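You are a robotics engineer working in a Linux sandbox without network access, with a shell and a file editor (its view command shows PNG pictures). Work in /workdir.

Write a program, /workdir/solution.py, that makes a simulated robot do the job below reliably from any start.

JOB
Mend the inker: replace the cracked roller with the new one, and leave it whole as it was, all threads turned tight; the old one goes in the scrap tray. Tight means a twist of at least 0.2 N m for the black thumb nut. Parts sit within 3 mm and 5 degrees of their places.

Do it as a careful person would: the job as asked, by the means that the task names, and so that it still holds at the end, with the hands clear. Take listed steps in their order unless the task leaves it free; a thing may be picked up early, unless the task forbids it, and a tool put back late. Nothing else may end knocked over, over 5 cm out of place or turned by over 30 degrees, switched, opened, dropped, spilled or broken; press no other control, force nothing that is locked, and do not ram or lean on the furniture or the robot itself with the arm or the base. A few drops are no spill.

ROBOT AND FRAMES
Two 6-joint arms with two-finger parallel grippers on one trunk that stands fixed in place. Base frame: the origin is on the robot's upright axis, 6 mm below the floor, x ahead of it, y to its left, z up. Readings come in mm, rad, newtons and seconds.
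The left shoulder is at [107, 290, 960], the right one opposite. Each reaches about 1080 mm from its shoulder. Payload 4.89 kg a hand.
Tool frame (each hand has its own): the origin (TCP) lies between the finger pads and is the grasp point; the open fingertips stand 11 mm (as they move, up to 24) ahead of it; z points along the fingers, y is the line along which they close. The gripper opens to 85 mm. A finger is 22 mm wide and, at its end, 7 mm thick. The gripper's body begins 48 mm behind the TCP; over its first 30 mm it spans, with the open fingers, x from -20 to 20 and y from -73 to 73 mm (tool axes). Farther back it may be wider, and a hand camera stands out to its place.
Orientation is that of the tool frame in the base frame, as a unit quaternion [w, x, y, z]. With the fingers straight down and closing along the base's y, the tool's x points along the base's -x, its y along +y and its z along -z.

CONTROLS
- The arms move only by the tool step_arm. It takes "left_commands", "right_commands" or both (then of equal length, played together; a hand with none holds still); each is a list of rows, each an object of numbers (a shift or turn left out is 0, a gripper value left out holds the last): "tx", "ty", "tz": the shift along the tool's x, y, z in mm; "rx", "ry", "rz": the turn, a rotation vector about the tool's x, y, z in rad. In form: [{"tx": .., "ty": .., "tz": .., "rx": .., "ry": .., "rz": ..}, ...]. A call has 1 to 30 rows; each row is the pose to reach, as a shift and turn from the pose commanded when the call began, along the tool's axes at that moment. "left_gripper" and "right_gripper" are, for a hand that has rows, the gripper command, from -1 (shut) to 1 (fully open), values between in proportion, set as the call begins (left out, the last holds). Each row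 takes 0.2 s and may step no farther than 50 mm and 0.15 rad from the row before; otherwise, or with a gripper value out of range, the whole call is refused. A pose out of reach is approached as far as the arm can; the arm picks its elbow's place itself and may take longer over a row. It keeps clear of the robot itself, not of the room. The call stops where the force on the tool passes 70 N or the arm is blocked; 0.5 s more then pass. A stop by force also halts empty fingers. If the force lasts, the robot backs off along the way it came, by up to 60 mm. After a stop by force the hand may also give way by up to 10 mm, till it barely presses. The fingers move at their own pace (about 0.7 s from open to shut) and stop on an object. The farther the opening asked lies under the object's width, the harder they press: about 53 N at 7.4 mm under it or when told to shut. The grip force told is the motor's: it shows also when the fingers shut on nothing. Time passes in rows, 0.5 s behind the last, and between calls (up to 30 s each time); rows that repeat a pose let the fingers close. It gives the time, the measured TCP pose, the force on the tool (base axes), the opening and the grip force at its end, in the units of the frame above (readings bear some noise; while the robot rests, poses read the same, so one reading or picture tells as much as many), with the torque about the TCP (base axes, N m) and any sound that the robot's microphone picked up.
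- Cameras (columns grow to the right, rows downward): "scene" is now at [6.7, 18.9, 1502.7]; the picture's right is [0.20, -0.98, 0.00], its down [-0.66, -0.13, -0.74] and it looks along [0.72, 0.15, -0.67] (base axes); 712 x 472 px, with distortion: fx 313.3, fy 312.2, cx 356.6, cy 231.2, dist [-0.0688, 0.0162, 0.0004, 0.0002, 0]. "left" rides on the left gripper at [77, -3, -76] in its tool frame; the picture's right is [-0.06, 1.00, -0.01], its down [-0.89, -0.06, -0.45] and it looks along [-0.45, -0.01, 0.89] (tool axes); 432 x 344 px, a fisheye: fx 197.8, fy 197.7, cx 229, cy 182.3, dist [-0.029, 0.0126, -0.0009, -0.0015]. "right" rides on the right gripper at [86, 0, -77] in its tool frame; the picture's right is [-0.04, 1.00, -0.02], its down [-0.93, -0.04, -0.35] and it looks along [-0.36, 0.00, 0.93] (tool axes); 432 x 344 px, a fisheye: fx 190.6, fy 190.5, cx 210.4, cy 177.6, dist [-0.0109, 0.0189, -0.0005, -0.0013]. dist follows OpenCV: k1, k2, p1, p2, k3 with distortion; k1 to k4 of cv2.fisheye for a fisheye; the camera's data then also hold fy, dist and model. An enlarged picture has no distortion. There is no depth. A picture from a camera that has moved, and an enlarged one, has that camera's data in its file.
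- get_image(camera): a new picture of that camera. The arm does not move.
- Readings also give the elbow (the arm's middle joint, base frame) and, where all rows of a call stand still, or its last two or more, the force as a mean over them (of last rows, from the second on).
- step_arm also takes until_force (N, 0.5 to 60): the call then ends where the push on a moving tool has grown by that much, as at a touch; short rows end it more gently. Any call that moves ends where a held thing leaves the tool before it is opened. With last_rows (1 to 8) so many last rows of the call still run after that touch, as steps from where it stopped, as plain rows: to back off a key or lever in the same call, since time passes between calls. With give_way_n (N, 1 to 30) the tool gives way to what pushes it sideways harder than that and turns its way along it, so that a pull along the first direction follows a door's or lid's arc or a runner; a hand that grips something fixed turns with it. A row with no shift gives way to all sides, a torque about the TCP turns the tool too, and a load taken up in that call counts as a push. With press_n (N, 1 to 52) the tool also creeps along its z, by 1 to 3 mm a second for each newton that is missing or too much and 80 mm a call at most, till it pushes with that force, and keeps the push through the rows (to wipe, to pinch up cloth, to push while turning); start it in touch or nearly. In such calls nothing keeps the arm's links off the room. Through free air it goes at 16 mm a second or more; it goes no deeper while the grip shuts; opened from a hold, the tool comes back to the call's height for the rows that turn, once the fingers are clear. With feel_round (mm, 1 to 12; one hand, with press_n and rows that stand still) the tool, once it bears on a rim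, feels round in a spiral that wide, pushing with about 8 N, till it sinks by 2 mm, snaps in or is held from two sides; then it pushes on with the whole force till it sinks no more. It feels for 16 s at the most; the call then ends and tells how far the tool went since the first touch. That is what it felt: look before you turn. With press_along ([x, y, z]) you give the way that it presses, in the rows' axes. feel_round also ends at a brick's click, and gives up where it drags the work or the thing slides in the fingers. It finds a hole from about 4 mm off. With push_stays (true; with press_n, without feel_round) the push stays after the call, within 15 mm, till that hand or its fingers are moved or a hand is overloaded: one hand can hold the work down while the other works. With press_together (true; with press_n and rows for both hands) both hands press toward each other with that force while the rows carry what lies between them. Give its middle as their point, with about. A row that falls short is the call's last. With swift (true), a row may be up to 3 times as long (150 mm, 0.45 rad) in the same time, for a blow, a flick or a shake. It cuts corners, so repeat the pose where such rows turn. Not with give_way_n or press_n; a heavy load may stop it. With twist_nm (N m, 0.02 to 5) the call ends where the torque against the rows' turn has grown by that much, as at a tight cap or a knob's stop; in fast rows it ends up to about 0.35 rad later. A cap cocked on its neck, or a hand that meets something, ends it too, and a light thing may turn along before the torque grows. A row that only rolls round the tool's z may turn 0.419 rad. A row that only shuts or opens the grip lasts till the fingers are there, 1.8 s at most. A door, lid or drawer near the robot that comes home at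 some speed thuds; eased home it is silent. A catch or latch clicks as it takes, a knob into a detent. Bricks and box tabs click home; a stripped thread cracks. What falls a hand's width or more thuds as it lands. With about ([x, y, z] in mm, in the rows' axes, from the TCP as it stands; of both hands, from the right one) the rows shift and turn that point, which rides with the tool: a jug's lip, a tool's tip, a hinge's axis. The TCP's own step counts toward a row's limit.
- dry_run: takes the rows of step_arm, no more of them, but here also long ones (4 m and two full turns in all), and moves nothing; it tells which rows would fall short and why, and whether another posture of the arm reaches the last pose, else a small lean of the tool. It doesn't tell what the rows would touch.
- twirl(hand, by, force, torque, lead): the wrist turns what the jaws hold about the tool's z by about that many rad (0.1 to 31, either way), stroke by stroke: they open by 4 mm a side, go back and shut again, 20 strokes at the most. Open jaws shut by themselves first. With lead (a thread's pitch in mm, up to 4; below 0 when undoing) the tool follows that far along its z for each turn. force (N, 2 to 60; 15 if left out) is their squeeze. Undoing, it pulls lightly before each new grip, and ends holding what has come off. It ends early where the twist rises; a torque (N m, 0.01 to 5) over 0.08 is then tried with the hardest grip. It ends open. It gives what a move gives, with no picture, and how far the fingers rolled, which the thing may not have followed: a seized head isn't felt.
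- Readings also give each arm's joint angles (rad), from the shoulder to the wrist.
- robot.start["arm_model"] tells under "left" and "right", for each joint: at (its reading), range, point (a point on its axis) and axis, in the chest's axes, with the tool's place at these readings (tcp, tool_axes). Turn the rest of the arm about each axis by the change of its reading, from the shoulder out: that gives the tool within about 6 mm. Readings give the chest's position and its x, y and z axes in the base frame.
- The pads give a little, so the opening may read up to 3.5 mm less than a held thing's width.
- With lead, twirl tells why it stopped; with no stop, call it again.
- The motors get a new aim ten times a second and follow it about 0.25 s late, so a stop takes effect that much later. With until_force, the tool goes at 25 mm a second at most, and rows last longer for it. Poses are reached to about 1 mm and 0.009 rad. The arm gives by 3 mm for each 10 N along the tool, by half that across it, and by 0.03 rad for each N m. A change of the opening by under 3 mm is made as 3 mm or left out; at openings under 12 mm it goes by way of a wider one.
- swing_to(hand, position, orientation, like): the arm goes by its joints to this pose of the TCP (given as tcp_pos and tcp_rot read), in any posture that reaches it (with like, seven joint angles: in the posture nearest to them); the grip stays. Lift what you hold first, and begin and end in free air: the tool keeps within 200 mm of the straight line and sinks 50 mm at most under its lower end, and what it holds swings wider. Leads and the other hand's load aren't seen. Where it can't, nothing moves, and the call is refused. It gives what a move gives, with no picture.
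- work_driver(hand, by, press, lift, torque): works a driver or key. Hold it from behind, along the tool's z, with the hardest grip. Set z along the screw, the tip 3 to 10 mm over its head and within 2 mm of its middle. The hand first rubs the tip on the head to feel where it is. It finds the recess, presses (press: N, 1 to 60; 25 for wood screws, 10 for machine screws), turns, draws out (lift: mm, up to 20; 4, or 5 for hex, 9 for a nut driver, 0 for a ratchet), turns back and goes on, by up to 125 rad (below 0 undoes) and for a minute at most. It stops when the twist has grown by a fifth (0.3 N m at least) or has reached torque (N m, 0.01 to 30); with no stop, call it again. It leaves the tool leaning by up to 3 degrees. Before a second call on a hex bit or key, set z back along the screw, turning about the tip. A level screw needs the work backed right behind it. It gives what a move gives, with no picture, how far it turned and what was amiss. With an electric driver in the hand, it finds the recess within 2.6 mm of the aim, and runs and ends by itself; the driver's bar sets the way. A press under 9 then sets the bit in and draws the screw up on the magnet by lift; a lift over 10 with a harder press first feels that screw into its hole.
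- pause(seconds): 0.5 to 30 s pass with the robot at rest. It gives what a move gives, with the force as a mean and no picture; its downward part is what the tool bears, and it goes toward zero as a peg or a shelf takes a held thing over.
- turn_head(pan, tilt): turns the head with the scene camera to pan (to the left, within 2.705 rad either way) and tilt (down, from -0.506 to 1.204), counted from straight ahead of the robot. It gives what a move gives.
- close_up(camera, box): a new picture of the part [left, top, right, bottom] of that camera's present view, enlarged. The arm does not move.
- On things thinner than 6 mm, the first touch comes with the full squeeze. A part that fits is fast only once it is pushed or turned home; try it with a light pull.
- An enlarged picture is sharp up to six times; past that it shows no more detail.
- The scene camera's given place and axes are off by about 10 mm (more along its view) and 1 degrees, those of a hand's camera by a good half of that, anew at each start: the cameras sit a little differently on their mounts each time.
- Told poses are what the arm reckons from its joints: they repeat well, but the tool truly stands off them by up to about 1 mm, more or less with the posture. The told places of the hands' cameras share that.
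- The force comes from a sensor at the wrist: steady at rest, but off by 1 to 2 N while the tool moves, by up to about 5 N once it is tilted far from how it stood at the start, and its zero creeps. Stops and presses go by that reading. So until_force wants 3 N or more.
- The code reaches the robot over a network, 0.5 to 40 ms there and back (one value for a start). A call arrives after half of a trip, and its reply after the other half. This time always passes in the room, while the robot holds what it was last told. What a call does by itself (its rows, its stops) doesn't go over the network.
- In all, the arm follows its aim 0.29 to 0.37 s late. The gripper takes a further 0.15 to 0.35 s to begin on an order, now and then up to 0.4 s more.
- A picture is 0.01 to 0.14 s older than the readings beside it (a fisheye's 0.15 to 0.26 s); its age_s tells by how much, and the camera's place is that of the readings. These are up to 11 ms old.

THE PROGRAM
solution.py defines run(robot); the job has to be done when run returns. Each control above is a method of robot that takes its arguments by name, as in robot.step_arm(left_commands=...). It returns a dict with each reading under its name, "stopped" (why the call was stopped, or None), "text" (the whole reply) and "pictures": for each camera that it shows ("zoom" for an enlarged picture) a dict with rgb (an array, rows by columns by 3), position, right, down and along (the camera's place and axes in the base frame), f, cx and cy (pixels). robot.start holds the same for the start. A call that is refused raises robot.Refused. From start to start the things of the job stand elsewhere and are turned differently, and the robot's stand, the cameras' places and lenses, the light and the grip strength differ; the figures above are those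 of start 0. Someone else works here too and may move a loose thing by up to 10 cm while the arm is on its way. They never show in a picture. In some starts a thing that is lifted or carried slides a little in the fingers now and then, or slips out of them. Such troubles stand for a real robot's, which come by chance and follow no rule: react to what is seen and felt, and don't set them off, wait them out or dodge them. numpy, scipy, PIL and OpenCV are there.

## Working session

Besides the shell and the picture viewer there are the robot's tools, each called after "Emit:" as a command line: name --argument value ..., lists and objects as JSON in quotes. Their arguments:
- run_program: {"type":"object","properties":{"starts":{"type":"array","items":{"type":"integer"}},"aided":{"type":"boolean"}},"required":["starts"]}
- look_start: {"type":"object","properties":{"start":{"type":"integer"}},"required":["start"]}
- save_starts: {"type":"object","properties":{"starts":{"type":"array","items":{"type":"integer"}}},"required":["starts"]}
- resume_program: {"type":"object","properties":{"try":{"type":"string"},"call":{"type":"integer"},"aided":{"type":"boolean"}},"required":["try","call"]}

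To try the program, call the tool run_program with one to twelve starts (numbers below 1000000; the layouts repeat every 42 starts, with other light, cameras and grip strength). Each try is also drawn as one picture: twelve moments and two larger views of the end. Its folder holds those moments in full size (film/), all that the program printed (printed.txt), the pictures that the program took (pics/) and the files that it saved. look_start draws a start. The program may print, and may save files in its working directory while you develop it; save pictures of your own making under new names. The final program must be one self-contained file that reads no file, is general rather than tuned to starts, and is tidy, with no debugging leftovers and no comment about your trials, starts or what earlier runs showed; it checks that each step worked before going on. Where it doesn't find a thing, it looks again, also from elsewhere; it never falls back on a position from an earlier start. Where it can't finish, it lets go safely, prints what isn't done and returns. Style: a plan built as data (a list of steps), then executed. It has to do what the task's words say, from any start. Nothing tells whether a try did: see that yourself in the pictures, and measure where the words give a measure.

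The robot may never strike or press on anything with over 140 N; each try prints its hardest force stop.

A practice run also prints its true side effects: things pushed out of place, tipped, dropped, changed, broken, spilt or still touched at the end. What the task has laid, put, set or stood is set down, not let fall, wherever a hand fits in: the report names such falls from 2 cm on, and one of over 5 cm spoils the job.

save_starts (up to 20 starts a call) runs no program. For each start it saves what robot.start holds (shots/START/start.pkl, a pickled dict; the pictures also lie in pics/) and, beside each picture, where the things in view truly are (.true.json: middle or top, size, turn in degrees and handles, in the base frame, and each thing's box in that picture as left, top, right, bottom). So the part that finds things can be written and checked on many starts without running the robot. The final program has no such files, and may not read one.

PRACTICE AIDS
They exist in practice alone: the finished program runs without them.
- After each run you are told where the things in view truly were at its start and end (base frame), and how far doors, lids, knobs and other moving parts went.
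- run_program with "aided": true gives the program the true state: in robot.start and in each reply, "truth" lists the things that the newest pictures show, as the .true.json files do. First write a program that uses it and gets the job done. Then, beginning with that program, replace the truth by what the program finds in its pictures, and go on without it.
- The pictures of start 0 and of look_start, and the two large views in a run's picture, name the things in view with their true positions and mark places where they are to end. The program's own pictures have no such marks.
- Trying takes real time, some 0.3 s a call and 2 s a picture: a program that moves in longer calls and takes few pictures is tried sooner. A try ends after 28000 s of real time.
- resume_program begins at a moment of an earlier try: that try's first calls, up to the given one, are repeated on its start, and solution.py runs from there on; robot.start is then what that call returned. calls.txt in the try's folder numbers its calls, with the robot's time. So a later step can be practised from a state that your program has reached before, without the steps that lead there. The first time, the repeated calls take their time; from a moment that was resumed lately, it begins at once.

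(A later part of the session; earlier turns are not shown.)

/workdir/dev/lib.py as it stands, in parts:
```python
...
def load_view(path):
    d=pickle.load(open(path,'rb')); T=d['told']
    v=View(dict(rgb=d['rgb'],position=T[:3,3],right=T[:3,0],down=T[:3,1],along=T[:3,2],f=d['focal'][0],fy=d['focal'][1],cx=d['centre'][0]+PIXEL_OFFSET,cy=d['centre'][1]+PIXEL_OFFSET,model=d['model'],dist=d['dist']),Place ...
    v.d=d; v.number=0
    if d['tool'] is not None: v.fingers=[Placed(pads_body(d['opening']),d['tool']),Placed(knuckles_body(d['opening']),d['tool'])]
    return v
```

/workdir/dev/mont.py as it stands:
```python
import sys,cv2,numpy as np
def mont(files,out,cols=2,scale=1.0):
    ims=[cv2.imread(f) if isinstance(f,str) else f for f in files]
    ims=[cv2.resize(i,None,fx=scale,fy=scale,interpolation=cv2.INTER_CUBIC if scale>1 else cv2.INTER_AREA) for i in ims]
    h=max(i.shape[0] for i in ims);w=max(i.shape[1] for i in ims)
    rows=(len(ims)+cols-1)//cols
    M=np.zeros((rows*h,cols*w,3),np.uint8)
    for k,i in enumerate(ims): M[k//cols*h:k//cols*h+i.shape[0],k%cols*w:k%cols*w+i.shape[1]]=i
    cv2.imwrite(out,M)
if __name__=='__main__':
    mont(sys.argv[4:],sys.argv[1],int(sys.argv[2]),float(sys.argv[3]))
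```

```bash
cd /workdir && cat > dev/ev.sh <<'E'
#!/bin/bash
# ev.sh run pattern before after [nth] : events without calls
grep -v '^  view\|^  route\|^  line up' runs/$1/log.txt | grep -v "${SKIP:-^    #.* $}" | grep -m${5:-1} -B$3 -A$4 "$2" | tail -n $(($3+$4+1)) | sed -e 's/  */ /g' -e 's/array//g' | cut -c1-${W:-190}
E
chmod +x dev/ev.sh; grep -H '^DROP' runs/020_*/log.txt | sed 's/  */ /g'; for r in 19 21 22 28; do echo == $r; SKIP='^    #.* $\|weigh' dev/ev.sh 020_start$r 'not to be found' 24 0; done
```

```text
runs/020_start18/log.txt:DROP bridge [-55.58 27.9 341.87]
runs/020_start18/log.txt:DROP left nut [ 2.2 86.17 212.38]
runs/020_start18/log.txt:DROP right nut [-102.75 142.64 271.98]
runs/020_start19/log.txt:DROP left nut [-16.99 88.65 231.8 ]
runs/020_start20/log.txt:DROP bridge [-113.32 -16.96 236.29]
runs/020_start20/log.txt:DROP cream roller [-157.96 -299.33 152.87]
runs/020_start22/log.txt:DROP left nut [-55.51 67.06 230.95]
runs/020_start23/log.txt:DROP bridge [ -0.1 0.04 275.18]
runs/020_start23/log.txt:DROP cream roller [-171.18 -299.01 69.11]
runs/020_start23/log.txt:DROP cream roller [-25.07 -42.95 242.01]
runs/020_start24/log.txt:DROP copper roller [ -89.65 -300.25 153.85]
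runs/020_start26/log.txt:DROP left nut [-62.63 75.05 232.31]
runs/020_start28/log.txt:DROP left nut [-120.81 45.12 26.73]
runs/020_start28/log.txt:DROP right nut [ -7.95 -82.14 231.23]
runs/020_start30/log.txt:DROP left nut [-80.83 70.53 232.12]
== 19
rack 1.1003866 0.7362615923712702 0.8585881794333122 [ 705.44 -443.44 738.44] -9.450394250116393 [ 746.36 -450.04 775.33] [-5.97 1.26 6.45 0.28 -0.03 0.98]
tray [892.26 109.8 738.44] 1.8937352610699734 [135.32 228.48]
STEP 0 left nut aside calls 54 wall 89 cpu 10
 choice 0.89 ('right', ([-0. , 0. , 18.06, 0. , -0. , 0. ]), ([ 0., 0., 25.]))
 confirm left nut 0.65 [-0.6 -0.24 -0.25 0. 0. 0.77] [818.49 -63.96 928. ] truth [819.0, -64.0, 929.0] yaw -9.0 tilt 0
 pull 0.0 [-1. -0.3 -8.1]
 pull 0.0 [-0.7 0.1 -8.4]
 pull 0.0 [-0.9 0. -8. ]
 pull 0.0 [-0.7 -0.1 -8. ]
 pull 0.0 [-0.3 -0.1 -5.9]
 pull 0.0 [-0.8 0. -7.9]
 pull 2.7000000000000455 [ 0.1 0.2 -0.5]
DROP left nut [-16.99 88.65 231.8 ]
 #94 190.1 r 1 {'gripper': -0.09} [801.6 -65.4 988.4] err [ 0.05 0.48 -0.04] 0.004 F [ 0.8 0. -0.1] M [-0.02 0.13 -0.02] w 39.2 0.0 ['heard: thud, thud, thud, thud']
 #95 191.6 r 1 {'gripper': -1.0} [801.6 -65.3 988.3] err [ 0.05 0.58 -0.14] 0.004 F [ 0.3 -0.1 0. ] M [ 0.01 0.06 -0.01] w 0.0 66.8 ['heard: thud, thud, thud, thud']
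MISHAP 95 TEST DROP of left nut
 examine [819.12 -63.82 920.11] 0.11 [834.67 -87.85 934.03] [-128.58 10.48 116.53]
 patches scene [] truth [789.0, -248.0, 929.0] yaw -9.0 tilt 0
 patches left [] truth [789.0, -248.0, 929.0] yaw -9.0 tilt 0
 patches left [] truth [789.0, -248.0, 929.0] yaw -9.0 tilt 0
 patches right [] truth [789.0, -248.0, 929.0] yaw -9.0 tilt 0
 patches right [(([581., 505.]), 150.0)] truth [789.0, -248.0, 929.0] yaw -9.0 tilt 0
 examine [581.44 504.73 742.44] 0.49 [628.9 513.2 755.48] [-62.4 73.17 62.42]
 examine [801.6 -65.4 742.44] 0.05 [819.39 -59.45 924.15] [12.29 -0.67 -9.32]
MISHAP 129 the left nut is not to be found
== 21
fingers right [1.6834921255496702, 1.2768549074197366, 1.683369911762523] [ 0.74 0.11 3.12 0.41 -0.01 -0.02]
measure right [0.7051708785421362, 0.6969655024085812] [808.59 -3.51 746.16] 3.062934777130222 1.0216071620861824 [ 0.67 0.31 3.05 0.53 0. -0.08]
rack 1.0659747 0.7360316898252436 0.8774354645434157 [ 774.41 -305.81 746.16] 2.908240427369378 [ 811.89 -303.53 782.94] [-8.43 7.92 3.44 0.97 -0.03 0.29]
tray [824.06 295.04 746.16] -5.067121404180646 [130.81 221.32]
STEP 0 left nut aside calls 54 wall 91 cpu 10
 choice 0.89 ('left', ([-0. , 0. , 18.15, 0. , -0. , 0. ]), ([ 0., 0., -15.]))
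 confirm left nut 0.68 [ 0.27 -0.33 -0.13 0. 0. 0.8 ] [803.95 88.19 934.11] truth [804.0, 88.0, 935.0] yaw 3.0 tilt 0
 pull 0.0 [ 4.6 -1.2 -5.6]
 pull -0.10000000000002274 [ 0.6 -0.8 -6.1]
 pull 0.0 [-0.9 0. -7.8]
 pull 0.0 [-0.8 -0.1 -8.1]
 pull 0.0 [-0.4 -0.1 -8.2]
 pull 0.10000000000002274 [-0.4 -0.5 -7.8]
 pull 2.6000000000000227 [-0.4 0.1 -0.8]
 #93 177.3 l 30 {} [791.7 83.7 995.8] err [106.15 33.71 83.46] 2.683 F [ 0. -0.1 -0.2] M [0. 0.05 0.01] w 0.0 61.4 stopped in row 5 (left hand): the held thing left the tool; the commanded p
MISHAP 93 the left arm stopped in row 5 (left hand): the held thing left the tool; the commanded pose is now the measured one
 #95 179.8 l 1 {'gripper': 0.03} [791.6 83.7 996. ] err [-0.1 0. 0.2] 0.003 F [-0.6 0. 0. ] M [-0.01 -0.02 0.01] w 43.6 0.1 ['heard: thud']
 examine [803.67 88.51 926.16] 0.21 [823.74 80.61 944.16] [ 129.31 3.37 -122.16]
 patches scene [] truth [814.0, -96.0, 935.0] yaw 3.0 tilt 0
 patches left [] truth [814.0, -96.0, 935.0] yaw 3.0 tilt 0
 patches left [] truth [814.0, -96.0, 935.0] yaw 3.0 tilt 0
 patches right [] truth [814.0, -96.0, 935.0] yaw 3.0 tilt 0
 patches right [] truth [814.0, -96.0, 935.0] yaw 3.0 tilt 0
 examine [791.6 83.8 750.16] 0.24 [842.59 101.47 760.63] [-26.53 30.46 79.79]
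MISHAP 119 the left nut is not to be found
== 22
STEP 0 left nut aside calls 54 wall 92 cpu 11
 choice 0.92 ('left', ([-0. , 0. , 18.76, 0. , -0. , 0. ]), ([ 0., 0., -10.]))
 confirm left nut 0.67 [-0.12 -0.31 -0.18 0. 0. 0.13] [753.16 319.45 909.26] truth [753.0, 320.0, 910.0] yaw 14.0 tilt 0
 pull 0.0 [ 4.8 0.8 -5.8]
 pull 0.0 [ 0.1 2.5 -5.6]
 pull 0.0 [-0.5 3.7 -5.8]
 pull 0.0 [ 1.1 3.1 -5.5]
 pull 0.0 [ 0.2 3.5 -3.5]
 pull 0.10000000000002274 [ 0. 2.4 -5.9]
 pull 2.8999999999999773 [-0.4 -0.1 -0.4]
DROP left nut [-55.51 67.06 230.95]
 #94 186.7 l 1 {'gripper': -0.14} [704. 287.5 982.5] err [-0.55 -0.54 -0.29] 0.006 F [0.3 0.1 0.2] M [0. 0.06 0. ] w 36.8 0.1 ['heard: thud, thud']
MISHAP 95 TEST DROP of left nut
 patches scene [] truth [795.0, 152.0, 910.0] yaw 14.0 tilt 0
 patches left [(([375., 275.]), 150.0)] truth [795.0, 152.0, 910.0] yaw 14.0 tilt 0
 examine [375.19 275.49 736.79] 0.25 [313.96 225.49 746.47] [-42.07 17.19 146.87]
 patches left [] truth [795.0, 152.0, 910.0] yaw 14.0 tilt 0
 patches right [(([430., 14.]), 100.0), (([1165., 166.]), 100.0)] truth [795.0, 152.0, 910.0] yaw 14.0 tilt 0
 examine [430.18 13.52 736.79] 0.17 [369.01 -3.02 748.6 ] [-60.07 4.62 162.95]
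 patches right [(([312., 600.]), 450.0), (([245., 696.]), 425.0)] truth [795.0, 152.0, 910.0] yaw 14.0 tilt 0
 examine [312.35 599.93 736.79] 0.24 [332.62 655.84 748.04] [-108.17 32.77 107.95]
 examine [244.51 696.38 736.79] 0.24 [218.67 751.46 748.67] [-73.42 61.51 77.85]
 examine [704. 287.5 736.79] 0.26 [753.73 289.4 746.41] [-4.96 37.01 13.65]
 examine [753.2 319.78 901.85] 0.39 [773.54 315.49 925.29] [ 118.99 14.29 -121.03]
MISHAP 139 the left nut is not to be found
== 28
STEP 1 right nut aside calls 121 wall 255 cpu 19
 choice 0.99 ('right', ([-0. , 0. , 18.89, 0. , -0. , 0. ]), ([0., 0., 5.]))
 confirm right nut 0.69 [-0.36 0.38 -0.15 0. 0. -0.68] [833.75 -89.83 917.03] truth [833.0, -90.0, 918.0] yaw 9.0 tilt 0
 pull 0.0 [-3.4 0.6 -5.4]
 pull 0.0 [-0.7 0.3 -8.3]
 pull 0.0 [-0.4 0.6 -8.3]
 pull 0.0 [-0.8 0.6 -8.2]
 pull 0.10000000000002274 [-1. 0.1 -8.8]
 pull 0.0 [-0.7 0.2 -7.9]
 pull 3.5 [ 0. 0.5 -0.8]
DROP right nut [ -7.95 -82.14 231.23]
 #161 333.9 r 1 {'gripper': -0.15} [825.7 -88.2 993.1] err [-0.04 0.28 0.12] 0.005 F [-0.2 0.7 -0.4] M [-0.1 -0.04 0. ] w 35.6 0.0 ['heard: thud, thud']
MISHAP 162 TEST DROP of right nut
 examine [834.17 -90.15 909.7 ] 0.26 [ 894.58 -149.53 922.63] [-83.89 58.19 83.92]
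 patches scene [] truth [695.0, 20.0, 752.0] yaw 218.0 tilt 0
 patches left [(([408., 129.]), 100.0), (([1121., 729.]), 250.0)] truth [695.0, 20.0, 752.0] yaw 218.0 tilt 0
 examine [407.63 129.46 746.98] 0.23 [355.73 103.52 755.87] [ 1.8 1.06 148.72]
 examine [1121.06 729.33 746.98] 0.26 [1068.92 696.66 756.98] [-79.61 68.85 72.89]
 patches left [(([1060., -247.]), 1125.0), (([1085., -172.]), 875.0)] truth [695.0, 20.0, 752.0] yaw 218.0 tilt 0
 examine [1060.28 -247.03 746.98] 0.45 [1092.35 -210.12 757.15] [-4.25 40.44 8.88]
 examine [1085.21 -171.69 746.98] 0.41 [1080.86 -207.42 754.01] [-6.34 51.8 9.71]
 patches right [(([1315., -581.]), 875.0)] truth [695.0, 20.0, 752.0] yaw 218.0 tilt 0
 patches right [] truth [695.0, 20.0, 752.0] yaw 218.0 tilt 0
 examine [825.7 -88.2 746.98] 0.18 [871.55 -96.37 757.77] [ 11.32 35.42 -30.62]
MISHAP 209 the right nut is not to be found
```

```bash
cd /workdir && grep -n '^  view\|patches\|MISHAP\|STEP' runs/020_start21/log.txt | head -36 | cut -c1-40 | tr '\n' ';'; python3 - <<'E'
exec(open('dev/lib.py').read())
import re
rows=[]
for r in (21,22,28):
    L=open(f'runs/020_start{r}/log.txt').read().split('\n')
    idx=[k for k,l in enumerate(L) if l.startswith('  patches')]
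    j=[k for k,l in enumerate(L) if 'not to be found' in l][0]
    idx=[k for k in idx if k<j][-4:]
    ims=[]
    for k in idx[1:]:
        n=[int(l.split()[1]) for l in L[:k] if l.startswith('  view')][-1]
        v=load_view(f'runs/020_start{r}/v{n:03d}.pkl'); ims.append(np.ascontiguousarray(v.rgb[...,::-1]))
    rows.append(np.hstack(ims))
cv2.imwrite('/tmp/a.png',(255*(np.vstack(rows)/255.)**0.75).astype(np.uint8))
E
```

```text
3:  view 1 scene;4:  view 2 scene;5:  view 3 scene;7:  view 4 left;9:  view 5 left;11:  view 6 left;14:  view 7 left;16:  view 8 left;19:  view 9 left;21:  view 10 left;24:  view 11 right;26:  view 12 right;28:  view 13 right;31:  view 14 right;33:  view 15 right;36:  view 16 right;38:  view 17 right;41:  view 18 scene;44:STEP 0 left nut aside calls 54 wall 9;48:  view 19 left;94:MISHAP 93 the left arm stopped in row;100:  view 20 left;104:  view 21 scene;105:  patches scene [] truth [814.0, -96;108:  view 22 left;109:  patches left [] truth [814.0, -96.;112:  view 23 left;113:  patches left [] truth [814.0, -96.;118:  view 24 right;119:  patches right [] truth [814.0, -96;122:  view 25 right;123:  patches right [] truth [814.0, -96;128:  view 26 left;130:MISHAP 119 the left nut is not to be;133:  view 27 left;137:  view 28 scene;
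```

View /tmp/a.png

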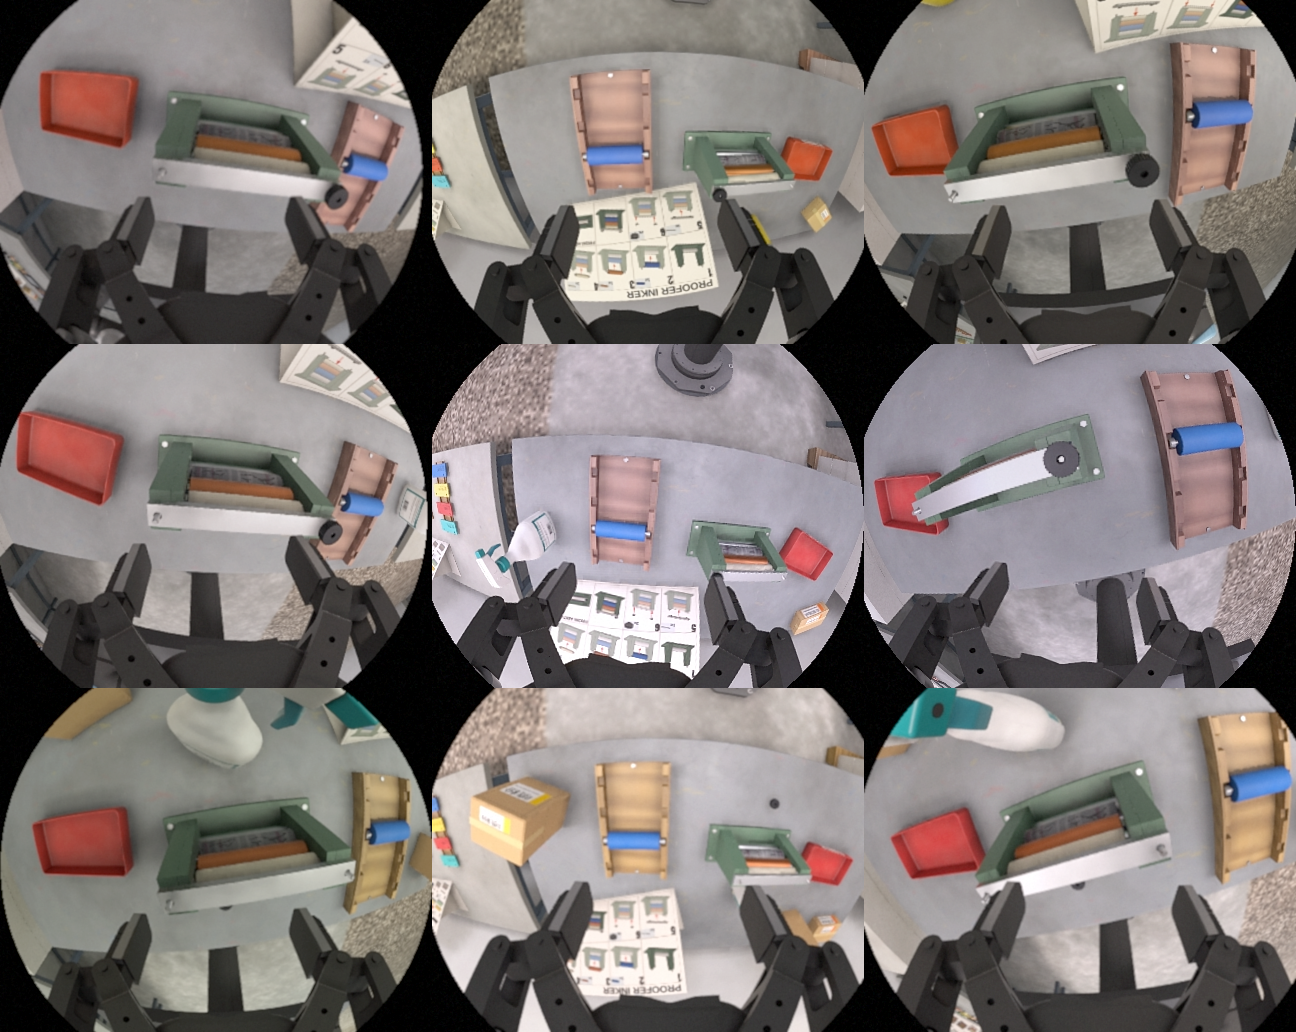

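```bash
cd /workdir && echo == 18; SKIP='weigh' dev/ev.sh 020_start18 'MISHAP' 8 3; echo ...; SKIP='^    #.* $\|weigh' dev/ev.sh 020_start18 'finds no room' 16 2; echo == 30;  SKIP='^    #.* $\|weigh' dev/ev.sh 020_start30 'finds no room' 10 3; echo == 23;  SKIP='^    #.* $\|weigh\|lowered\|holder\|TOUCH' dev/ev.sh 020_start23 'bridge is not where' 32 0
```

```text
== 18
 #265 514.6 r 19 {} [ 519.5 -599.4 1229.4] err [-0.5 0.6 -0.6] 0.0 F [-1.2 0.4 -0.9] M [-0.06 -0.16 0. ] w 49.7 0.0 
 #266 521.5 l 30 {} [ 782.5 -102.9 872.2] err [-2.13 -2.05 1.39] 0.003 F [1.3 0. 1.7] M [0.08 0.3 0.03] w 38.9 0.1 
 #267 522.3 l 1 {} [ 782.5 -102.9 872.5] err [-2.13 -2.05 1.69] 0.006 F [ 1.3 -0.2 1.7] M [0.09 0.3 0.05] w 38.9 0.1 
 #268 523.5 l 1 {'gripper': 0.36} [ 782.5 -102.9 872.5] err [-2.13 -2.05 1.69] 0.006 F [1.3 0. 1.7] M [0.07 0.3 0.04] w 57.6 0.1 
 confirm cracked roller 0.63 [-0.57 0.71 0.13 -0.04 -0. -0.14] [ 804.66 -104.19 807.21] truth [804.0, -105.0, 808.0] yaw -7.0 tilt 6
 #271 528.2 l 10 {'until_force': 6} [ 794.8 -103.7 818. ] err [-2.11 -2.05 1.25] 0.006 F [ 1.1 -0.2 2. ] M [0.09 0.31 0.06] w 57.6 0.0 
 #272 530.2 l 1 {'gripper': -1.0} [ 794.9 -103.6 818.4] err [-2.01 -1.95 1.65] 0.005 F [ 1.2 -0.1 1.7] M [0.08 0.28 0.06] w 41.6 77.0 
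 #273 531.8 l 14 {'until_force': 25} [ 794.7 -104.5 824. ] err [ -0.8 -1.48 -105.72] 0.01 F [ 2.4 0.1 -1.7] M [0.06 0.39 0.01] w 41.6 78.0 stopped in row 4 (left hand): the force on the tool
MISHAP 273 the left arm stopped in row 4 (left hand): the force on the tool passed its limit at 70 N (the readings are from after the stop); the commanded pose is now the measured one
 #275 534.0 l 1 {'gripper': 0.36} [ 795. -104.8 824.7] err [ 0.3 -0.3 0.7] 0.003 F [1.6 0.2 1.8] M [0.04 0.36 0.02] w 57.6 0.1 ['stops so far: 1, the hardest at 70 N']
 #276 535.9 l 6 {} [ 781.8 -101. 869.8] err [-0.61 -0.34 0.49] 0.003 F [ 1.6 -0.3 1.8] M [0.08 0.33 0.05] w 57.6 0.1 ['stops so far: 1, the hardest at 70 N']
 #277 542.7 l 30 {} [ 519.8 600. 1231.2] err [-0.2 0. 1.2] 0.002 F [ 0.3 -0.5 0.1] M [0.1 0.04 0.01] w 57.6 0.1 ['stops so far: 1, the hardest at 70 N']
...
 #656 1419.3 r 1 {'gripper': 1.0} [ 815.6 -144.8 974.1] err [ 1.05 -0.42 1.29] 0.005 F [-1.6 0.6 -1.7] M [-0.12 -0.19 -0.02] w 84.8 0.0 ['stops so far: 1, the hardest at 70 N']
 patches right [(([698., 249.]), 1125.0), (([900., 181.]), 2950.0), (([ 788., -405.]), 675.0), (([ 776., -479.]), 150.0), (([ 701., -472.]), 100.0)] 
 #659 1426.6 r 27 {'gripper': 1.0} [ 844.6 -196.7 1041.4] err [ 0.47 -0.63 1.1 ] 0.009 F [-1.8 0.2 -1.6] M [-0.06 -0.21 -0.01] w 84.8 0.0 ['stops so far: 1, the hardest at 70 N']
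 examine [ 794.52 -189.86 902.8 ] 0.11 [ 771.52 -192.88 914.69] [-34.91 21.26 109.83]
 found right nut 0.52 [691.76 258.16 744.2 ] [-19.36 178.96 -0. ] 3.141592638688632 0.0 
 choice 6.42 ('left', ([-13.51, 0. , -16.95, -0. , -2.19, -0. ]), ([ 0., 0., 100.]))
 choice 0.71 ('left', ([ -0. , 0. , -18.86, -0. , -3.14, -0. ]), ([ 0., 0., 30.]))
 #662 1437.4 r 19 {} [ 518.6 -599.1 1230.7] err [-1.4 0.9 0.7] 0.004 F [-1.2 0.3 -1.5] M [-0.06 -0.14 -0.02] w 84.8 0.1 ['stops so far: 1, the hardest at 70 N']
 #663 1441.9 l 19 {'gripper': -0.18} [692. 258.2 812.5] err [ 0.24 0.04 -1.46] 0.005 F [-0.5 -0.9 0.5] M [ 0.15 -0.07 -0.01] w 34.4 0.1 ['stops so far: 1, the hardest at 70 N']
 confirm right nut 0.39 [-0.36 -0.05 -0.02 -0. 0. -0.17] [692.12 258.19 744.22] 
 #666 1446.2 l 10 {'until_force': 6} [692.4 258.3 761.6] err [ 0.28 0.11 -1.48] 0.004 F [ 0. -1. 0.8] M [0.17 0.01 0. ] w 34.4 0.1 ['stops so far: 1, the hardest at 70 N']
 #667 1447.6 l 1 {'gripper': -1.0} [692.4 258.3 761.6] err [ 0.28 0.11 -1.48] 0.004 F [-0.2 -0.8 1. ] M [ 0.15 -0.02 0. ] w 25.9 79.9 ['stops so far: 1, the hardest at 70 N']
 #668 1449.7 l 5 {'until_force': 25} [692.2 258.3 793. ] err [-0.17 0.07 -1.05] 0.001 F [-0.5 -1.3 -0.6] M [ 0.21 -0.06 -0.02] w 25.9 79.6 ['stops so far: 1, the hardest at 70 N']
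 #669 1453.1 l 11 {} [662. -41.5 782.3] err [ 0.12 0.19 -1.72] 0.005 F [-0.3 -0.6 -0.2] M [ 0.09 -0.05 -0.01] w 25.6 79.5 ['stops so far: 1, the hardest at 70 N']
 in hand right nut 0.43 [-1.28 -0.2 0.18 -0.11 -5.46 -0. ] [662.67 -42.39 763.36] truth [662.0, -42.0, 765.0] yaw 265.0 tilt 180
 in hand right nut 0.57 [ 4.35 0.1 -8.3 -0.01 -11.44 -0. ] [659.46 -37.75 771.84] truth [662.0, -42.0, 765.0] yaw 265.0 tilt 180
MISHAP 673 the hand finds no room for the right nut
MISHAP 674 the hand finds no room for the right nut
MISHAP 675 the hand finds no room for the right nut
== 30
 patches right [(([684., 171.]), 1325.0)] truth [808.0, -139.0, 936.0] yaw 4.0 tilt 0
 patches right [] truth [808.0, -139.0, 936.0] yaw 4.0 tilt 0
 examine [717.6 18.1 750.76] 0.25 [777.29 6.83 762.26] [ 1.8 31.84 2.57]
 examine [797.05 44.84 927.47] 0.38 [739.94 96.48 935.61] [173.61 35.74 3.25]
 found left nut 0.54 [683.3 177.9 755.76] [-94.62 153.13 0. ] 3.141592653589793 0.0 truth [683.0, 178.0, 755.0] yaw 56.0 tilt 180
 choice 5.69 ('left', ([-12.54, 0. , -16.26, -0. , -2.19, -0. ]), ([ -0., -0., -180.]))
 choice 0.09 ('left', ([ 0. , 0. , -18.11, 0. , 3.14, 0. ]), ([ 0., 0., 80.]))
 confirm left nut 0.4 [ 0.22 -0.23 -0.05 0. 0. 0.18] [683.4 177.6 755.81] truth [683.0, 178.0, 755.0] yaw 56.0 tilt 180
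 in hand left nut 0.48 [ 0.23 -0.12 0.47 -0.02 -4.52 0. ] [679.63 5.02 776.12] truth [679.0, 6.0, 776.0] yaw 26.0 tilt 180
 in hand left nut 0.63 [ 7.92 -0.07 -9.85 -0.01 -8.87 -0. ] [674.4 10.69 786.23] truth [679.0, 6.0, 776.0] yaw 26.0 tilt 180
MISHAP 164 the hand finds no room for the left nut
MISHAP 165 the hand finds no room for the left nut
MISHAP 166 the hand finds no room for the left nut
MISHAP 167 the hand finds no room for the left nut
== 23
 in hand cracked roller 0.74 [-0.23 0.59 0.34 -0.51 0. 0.05] [820.99 423.61 822.69] truth [821.0, 423.0, 823.0] yaw -10.0 tilt 45
 tray red 1.0 6894 [821.02 422.62 738.63] truth [823.0, 425.0, 743.0] yaw -10.0 tilt None
 confirm cracked roller 0.72 [ 2.36 0.32 -0.28 -0.44 0. -0. ] [823.4 422.52 765.66] truth [824.0, 422.0, 766.0] yaw -10.0 tilt 51
STEP 6 new roller inker calls 244 wall 541 cpu 41
 choice 1.84 ('right', ([-0. , -0. , 10.55, 0. , -0. , 1.57]), ([0., 0., 0.]))
 confirm new roller 0.76 [ 0.24 -1.77 -0.16 0.73 0. 0.26] [ 823.32 -168.43 777.11] truth [823.0, -168.0, 777.0] yaw 7.0 tilt 11
 in hand new roller 0.68 [-0.05 0.64 0.25 0.3 -0. 0.21] [799.39 131.08 944.09] truth [800.0, 131.0, 944.0] yaw 6.0 tilt 52
 confirm new roller 0.88 [-0.04 0.49 -0.64 0.49 -0. 0.35] [798.56 132.13 818.12] truth [799.0, 132.0, 818.0] yaw 7.0 tilt 56
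STEP 7 copper roller inker calls 264 wall 579 cpu 43
 choice 0.49 ('left', ([-0. , 0. , 7.78, -0. , -0. , -1.57]), ([ 0., -8., 0.]))
 confirm copper roller 0.77 [-0.17 -0.06 -0.04 -0.1 -0. -0.01] [ 742.98 -177.8 776.92] truth [744.0, -178.0, 777.0] yaw 7.0 tilt 11
 in hand copper roller 0.81 [-0.03 0.4 -0.53 0.45 -0. 0.04] [798.88 132.12 941.27] truth [799.0, 132.0, 941.0] yaw 7.0 tilt 11
 confirm copper roller 0.78 [ 0.38 -0.02 -0.43 -0.2 0. -0.06] [798.91 130.95 860.62] truth [800.0, 131.0, 860.0] yaw 7.0 tilt 10
STEP 8 cream roller inker calls 283 wall 617 cpu 44
 choice 0.08 ('left', ([-0. , 0. , 8.56, -0. , -0. , -1.57]), ([0., 0., 0.]))
 choice 0.05 ('left', ([-0. , 0. , 8.56, -0. , -0. , -1.57]), ([0., 0., 0.]))
 confirm cream roller 0.82 [-0.28 -0.44 0.03 -0.27 -0. 0.11] [ 662.57 -186.5 776.55] truth [663.0, -187.0, 777.0] yaw 7.0 tilt 11
DROP cream roller [-25.07 -42.95 242.01]
 #291 611.7 l 1 {'gripper': -0.08} [779. 85.6 988.9] err [-0.04 0.75 0.27] 0.008 F [-0.4 -0.5 1.2] M [ 0.08 -0.07 0. ] w 39.2 0.0 ['heard: thud']
 #292 613.1 l 1 {'gripper': -1.0} [779. 85.6 988.9] err [-0.04 0.75 0.27] 0.008 F [-0.4 -0.6 1. ] M [ 0.09 -0.07 0. ] w 0.0 33.2 ['heard: thud, thud']
MISHAP 292 TEST DROP of cream roller
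 patches scene [(([674., 114.]), 2775.0), (([ 790., -174.]), 1875.0), (([700., 24.]), 600.0), (([874., 341.]), 350.0), (([849., 537.]), 500.0)] truth [649.0, 102.0, 754.0] yaw 141.0 tilt 58
 examine [673.94 113.95 742.63] 0.9 [648.1 102.28 754.96] [ -0.55 0.2 -39.34]
 found cream roller 0.78 [647.39 101.49 754.09] [ 0.28 -0.1 -39.42] 0.0 0.0 truth [649.0, 102.0, 754.0] yaw 141.0 tilt 58
 choice 1.93 ('left', ([-0. , 16.09, 14.61, 0.21, 0.21, -1.56]), ([0., 0., 0.]))
 choice 1.02 ('right', ([ 0. , 25. , 12.56, 0. , -0. , 1.57]), ([0., 0., 0.]))
 confirm cream roller 0.77 [ 0.18 1.14 -0.38 -0.31 0. -0.1 ] [648.25 102.26 753.71] truth [649.0, 102.0, 754.0] yaw 141.0 tilt 58
 in hand cream roller 0.85 [ 0.07 -1.11 1.39 -0.81 0. 0.04] [799.32 130.44 944.46] truth [800.0, 130.0, 944.0] yaw 187.0 tilt 58
 confirm cream roller 0.83 [-0.65 -0.35 -0.33 -0.14 0. 0. ] [798.01 130.67 894.48] truth [799.0, 131.0, 894.0] yaw 187.0 tilt 62
STEP 9 bridge inker calls 323 wall 691 cpu 51
 choice 0.1 ('left', ([-0. , 0. , 13.89, -0. , -0. , -1.57]), ([0., 0., 0.]))
 confirm bridge 0.01 [16.43 4.54 0.24 -0.03 0.01 2.23] [620.29 113.65 754.35] truth [232.0, 280.0, 10.0] yaw 111.0 tilt 180
MISHAP 326 the bridge is not where it was
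```

```bash
cd /workdir && python3 -c "import mujoco" 2>&1 | tail -1; grep -c meeting runs/020_*/log.txt | tr '\n' ' '; echo; echo == 20; SKIP='^    #.* $\|weigh\|patches\|examine' dev/ev.sh 020_start20 'DROP bridge' 0 34; echo == 18;  SKIP='^    #.*\|weigh\|patches\|examine' dev/ev.sh 020_start18 'MISHAP 273' 0 5; grep -B12 -m1 'confirm cracked' runs/020_start18/log.txt | grep choice
```

```text
runs/020_start18/log.txt:1 runs/020_start19/log.txt:0 runs/020_start20/log.txt:1 runs/020_start21/log.txt:0 runs/020_start22/log.txt:0 runs/020_start23/log.txt:0 runs/020_start24/log.txt:0 runs/020_start26/log.txt:0 runs/020_start28/log.txt:0 runs/020_start30/log.txt:0 
== 20
DROP bridge [-113.32 -16.96 236.29]
MISHAP 161 TEST DROP of bridge
 found bridge 0.76 [709.34 19.38 752.1 ] [-13.79 179.4 -0.04] 3.141592653589793 0.0 truth [709.0, 19.0, 759.0] yaw 9.0 tilt 180
 choice 874.07 ('right', ([ -0. , -14.05, -24.15, -1.93, -1.93, -0.52]), ([0., 0., 0.]))
 choice 116.67 ('right', ([ -0. , -14.05, -24.15, -1.93, -1.93, -0.52]), ([0., 0., 0.]))
 drag 0.522062658690787 right [-5.87 44.62 0. ] [709.34 19.38 757.6 ] [ 0.26 0.14 -0.96]
MISHAP 189 the bridge had to be drawn clear
 found bridge 0.8 [704.01 63.04 752.52] [-13.98 179.34 -0.01] 3.141592653589793 0.0 truth [704.0, 63.0, 759.0] yaw 9.0 tilt 180
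 choice 83.45 ('left', ([ -0. , 41.95, -24.15, -1.93, 1.93, 0.52]), ([0., 0., 0.]))
 choice 36.82 ('right', ([ -0. , -14.05, -24.15, -1.93, -1.93, -0.52]), ([0., 0., 0.]))
 drag 1.0772415284990158 right [-5.87 44.62 0. ] [704.01 63.04 758.02] [ 0.4 0.6 -0.7]
MISHAP 203 the bridge had to be drawn clear
 found bridge 0.81 [697.64 106.19 752.74] [-13.85 179.44 0. ] 3.141592653589793 0.0 truth [697.0, 106.0, 759.0] yaw 9.0 tilt 180
 choice 61.0 ('right', ([ -0. , 14.05, -24.15, 1.93, 1.93, -0.52]), ([0., 0., 0.]))
 choice 42.17 ('right', ([ -0. , 14.05, -24.15, 1.93, 1.93, -0.52]), ([0., 0., 0.]))
 drag 1.823669772450078 right [-5.87 44.62 0. ] [697.64 106.19 758.24] [ 0.06 0.71 -0.7 ]
MISHAP 218 the bridge had to be drawn clear
 found bridge 0.8 [692.17 150.08 752.36] [-13.87 179.42 -0.01] 3.141592653589793 0.0 truth [692.0, 150.0, 759.0] yaw 9.0 tilt 180
 choice 28.88 ('right', ([ -0. , -41.95, -24.15, 1.93, 1.93, -0.52]), ([0., 0., 0.]))
 choice 21.67 ('right', ([ -0. , -41.95, -24.15, 1.93, 1.93, -0.52]), ([0., 0., 0.]))
 confirm bridge 0.81 [ 0.92 -0.04 -0.25 -0.03 0.03 -0.02] [691.27 149.9 752.61] truth [692.0, 150.0, 759.0] yaw 9.0 tilt 180
 meeting 5.371973536416047 (([597.23, 22.68, 932.89, -1.57, 0. , 0. ]), ([ 0. , 18.6 , 16.28, 0.41, -0.41, 1.53]))
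 in hand bridge 0.71 [ 0.01 1.08 0.34 1.09 -0.02 0.12] [597.68 23.51 932.04] truth [598.0, 19.0, 933.0] yaw 2.0 tilt 89
 in hand bridge 0.86 [-0.37 -0.36 -0.34 0.24 -0.02 -0.15] [597.61 22.85 782.78] truth [598.0, 23.0, 778.0] yaw -1.0 tilt 0
 lowered True [0.72 0.7 0.97]
 confirm bridge 0.93 [ 0.93 2.77 -0.09 0.07 -0. -0.17] [598.2 25.43 762.8 ] truth [598.0, 24.0, 759.0] yaw -1.0 tilt 0
 found bridge 0.83 [598.18 23.85 762.56] [-0.06 0.01 -1.17] 0.0 0.0 truth [598.0, 24.0, 759.0] yaw -1.0 tilt 0
 choice 0.63 ('right', ([-0. , -0. , 13.99, 0. , -0. , 1.57]), ([0., 0., 0.]))
 choice 0.63 ('right', ([-0. , -0. , 13.99, 0. , -0. , 1.57]), ([0., 0., 0.]))
 confirm bridge 0.93 [-0.12 -0.54 -0.02 0.11 -0.01 0.05] [598.05 23.31 762.53] truth [598.0, 24.0, 759.0] yaw -1.0 tilt 0
 in hand bridge 0.9 [ 0.03 0.18 1.63 0.36 -0.01 0.04] [596.7 22.08 782.43] truth [597.0, 22.0, 779.0] yaw -1.0 tilt 0
 lowered True [ 0.2 -0.38 -0.46]
 confirm bridge 0.94 [-0.23 -0.16 -0.19 0.07 -0.02 -0.2 ] [596.99 22.53 762.7 ] truth [597.0, 23.0, 759.0] yaw -1.0 tilt 0
STEP 3 cream roller aside calls 278 wall 818 cpu 125
 choice 0.12 ('left', ([-0. , 0. , 8.72, -0. , -0. , -1.57]), ([0., 0., 0.]))
== 18
MISHAP 273 the left arm stopped in row 4 (left hand): the force on the tool passed its limit at 70 N (the readings are from after the stop); the commanded pose is now the measured one
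 found cracked roller 0.62 [ 805.43 -106.05 807.55] [ 0.01 -0. -7.21] 0.0 93.35645901871055 truth [805.0, -106.0, 808.0] yaw -7.0 tilt 11
 choice 3.34 ('left', ([-0. , 1.53, 12.45, -0.1 , -0.1 , -1.57]), ([ 0., -40., 0.]))
 choice 8.18 ('left', ([-0. , 25. , 17.28, -0. , -0. , -1.57]), ([ 0., -40., 0.]))
 confirm cracked roller 0.69 [-0.66 2.71 0.53 -0.06 -0. -0.26] [ 805.12 -103.27 808.08] truth [805.0, -106.0, 808.0] yaw -7.0 tilt 11
 in hand cracked roller 0.64 [-0.03 -2.77 -2.21 -0.79 0. 0.26] [865.27 192.17 816.34] truth [865.0, 192.0, 818.0] yaw 12.0 tilt 51
  choice 3.22 ('left', array([-0.  ,  1.53, 12.45, -0.1 , -0.1 , -1.57]), array([  0., -40.,   0.]))
```

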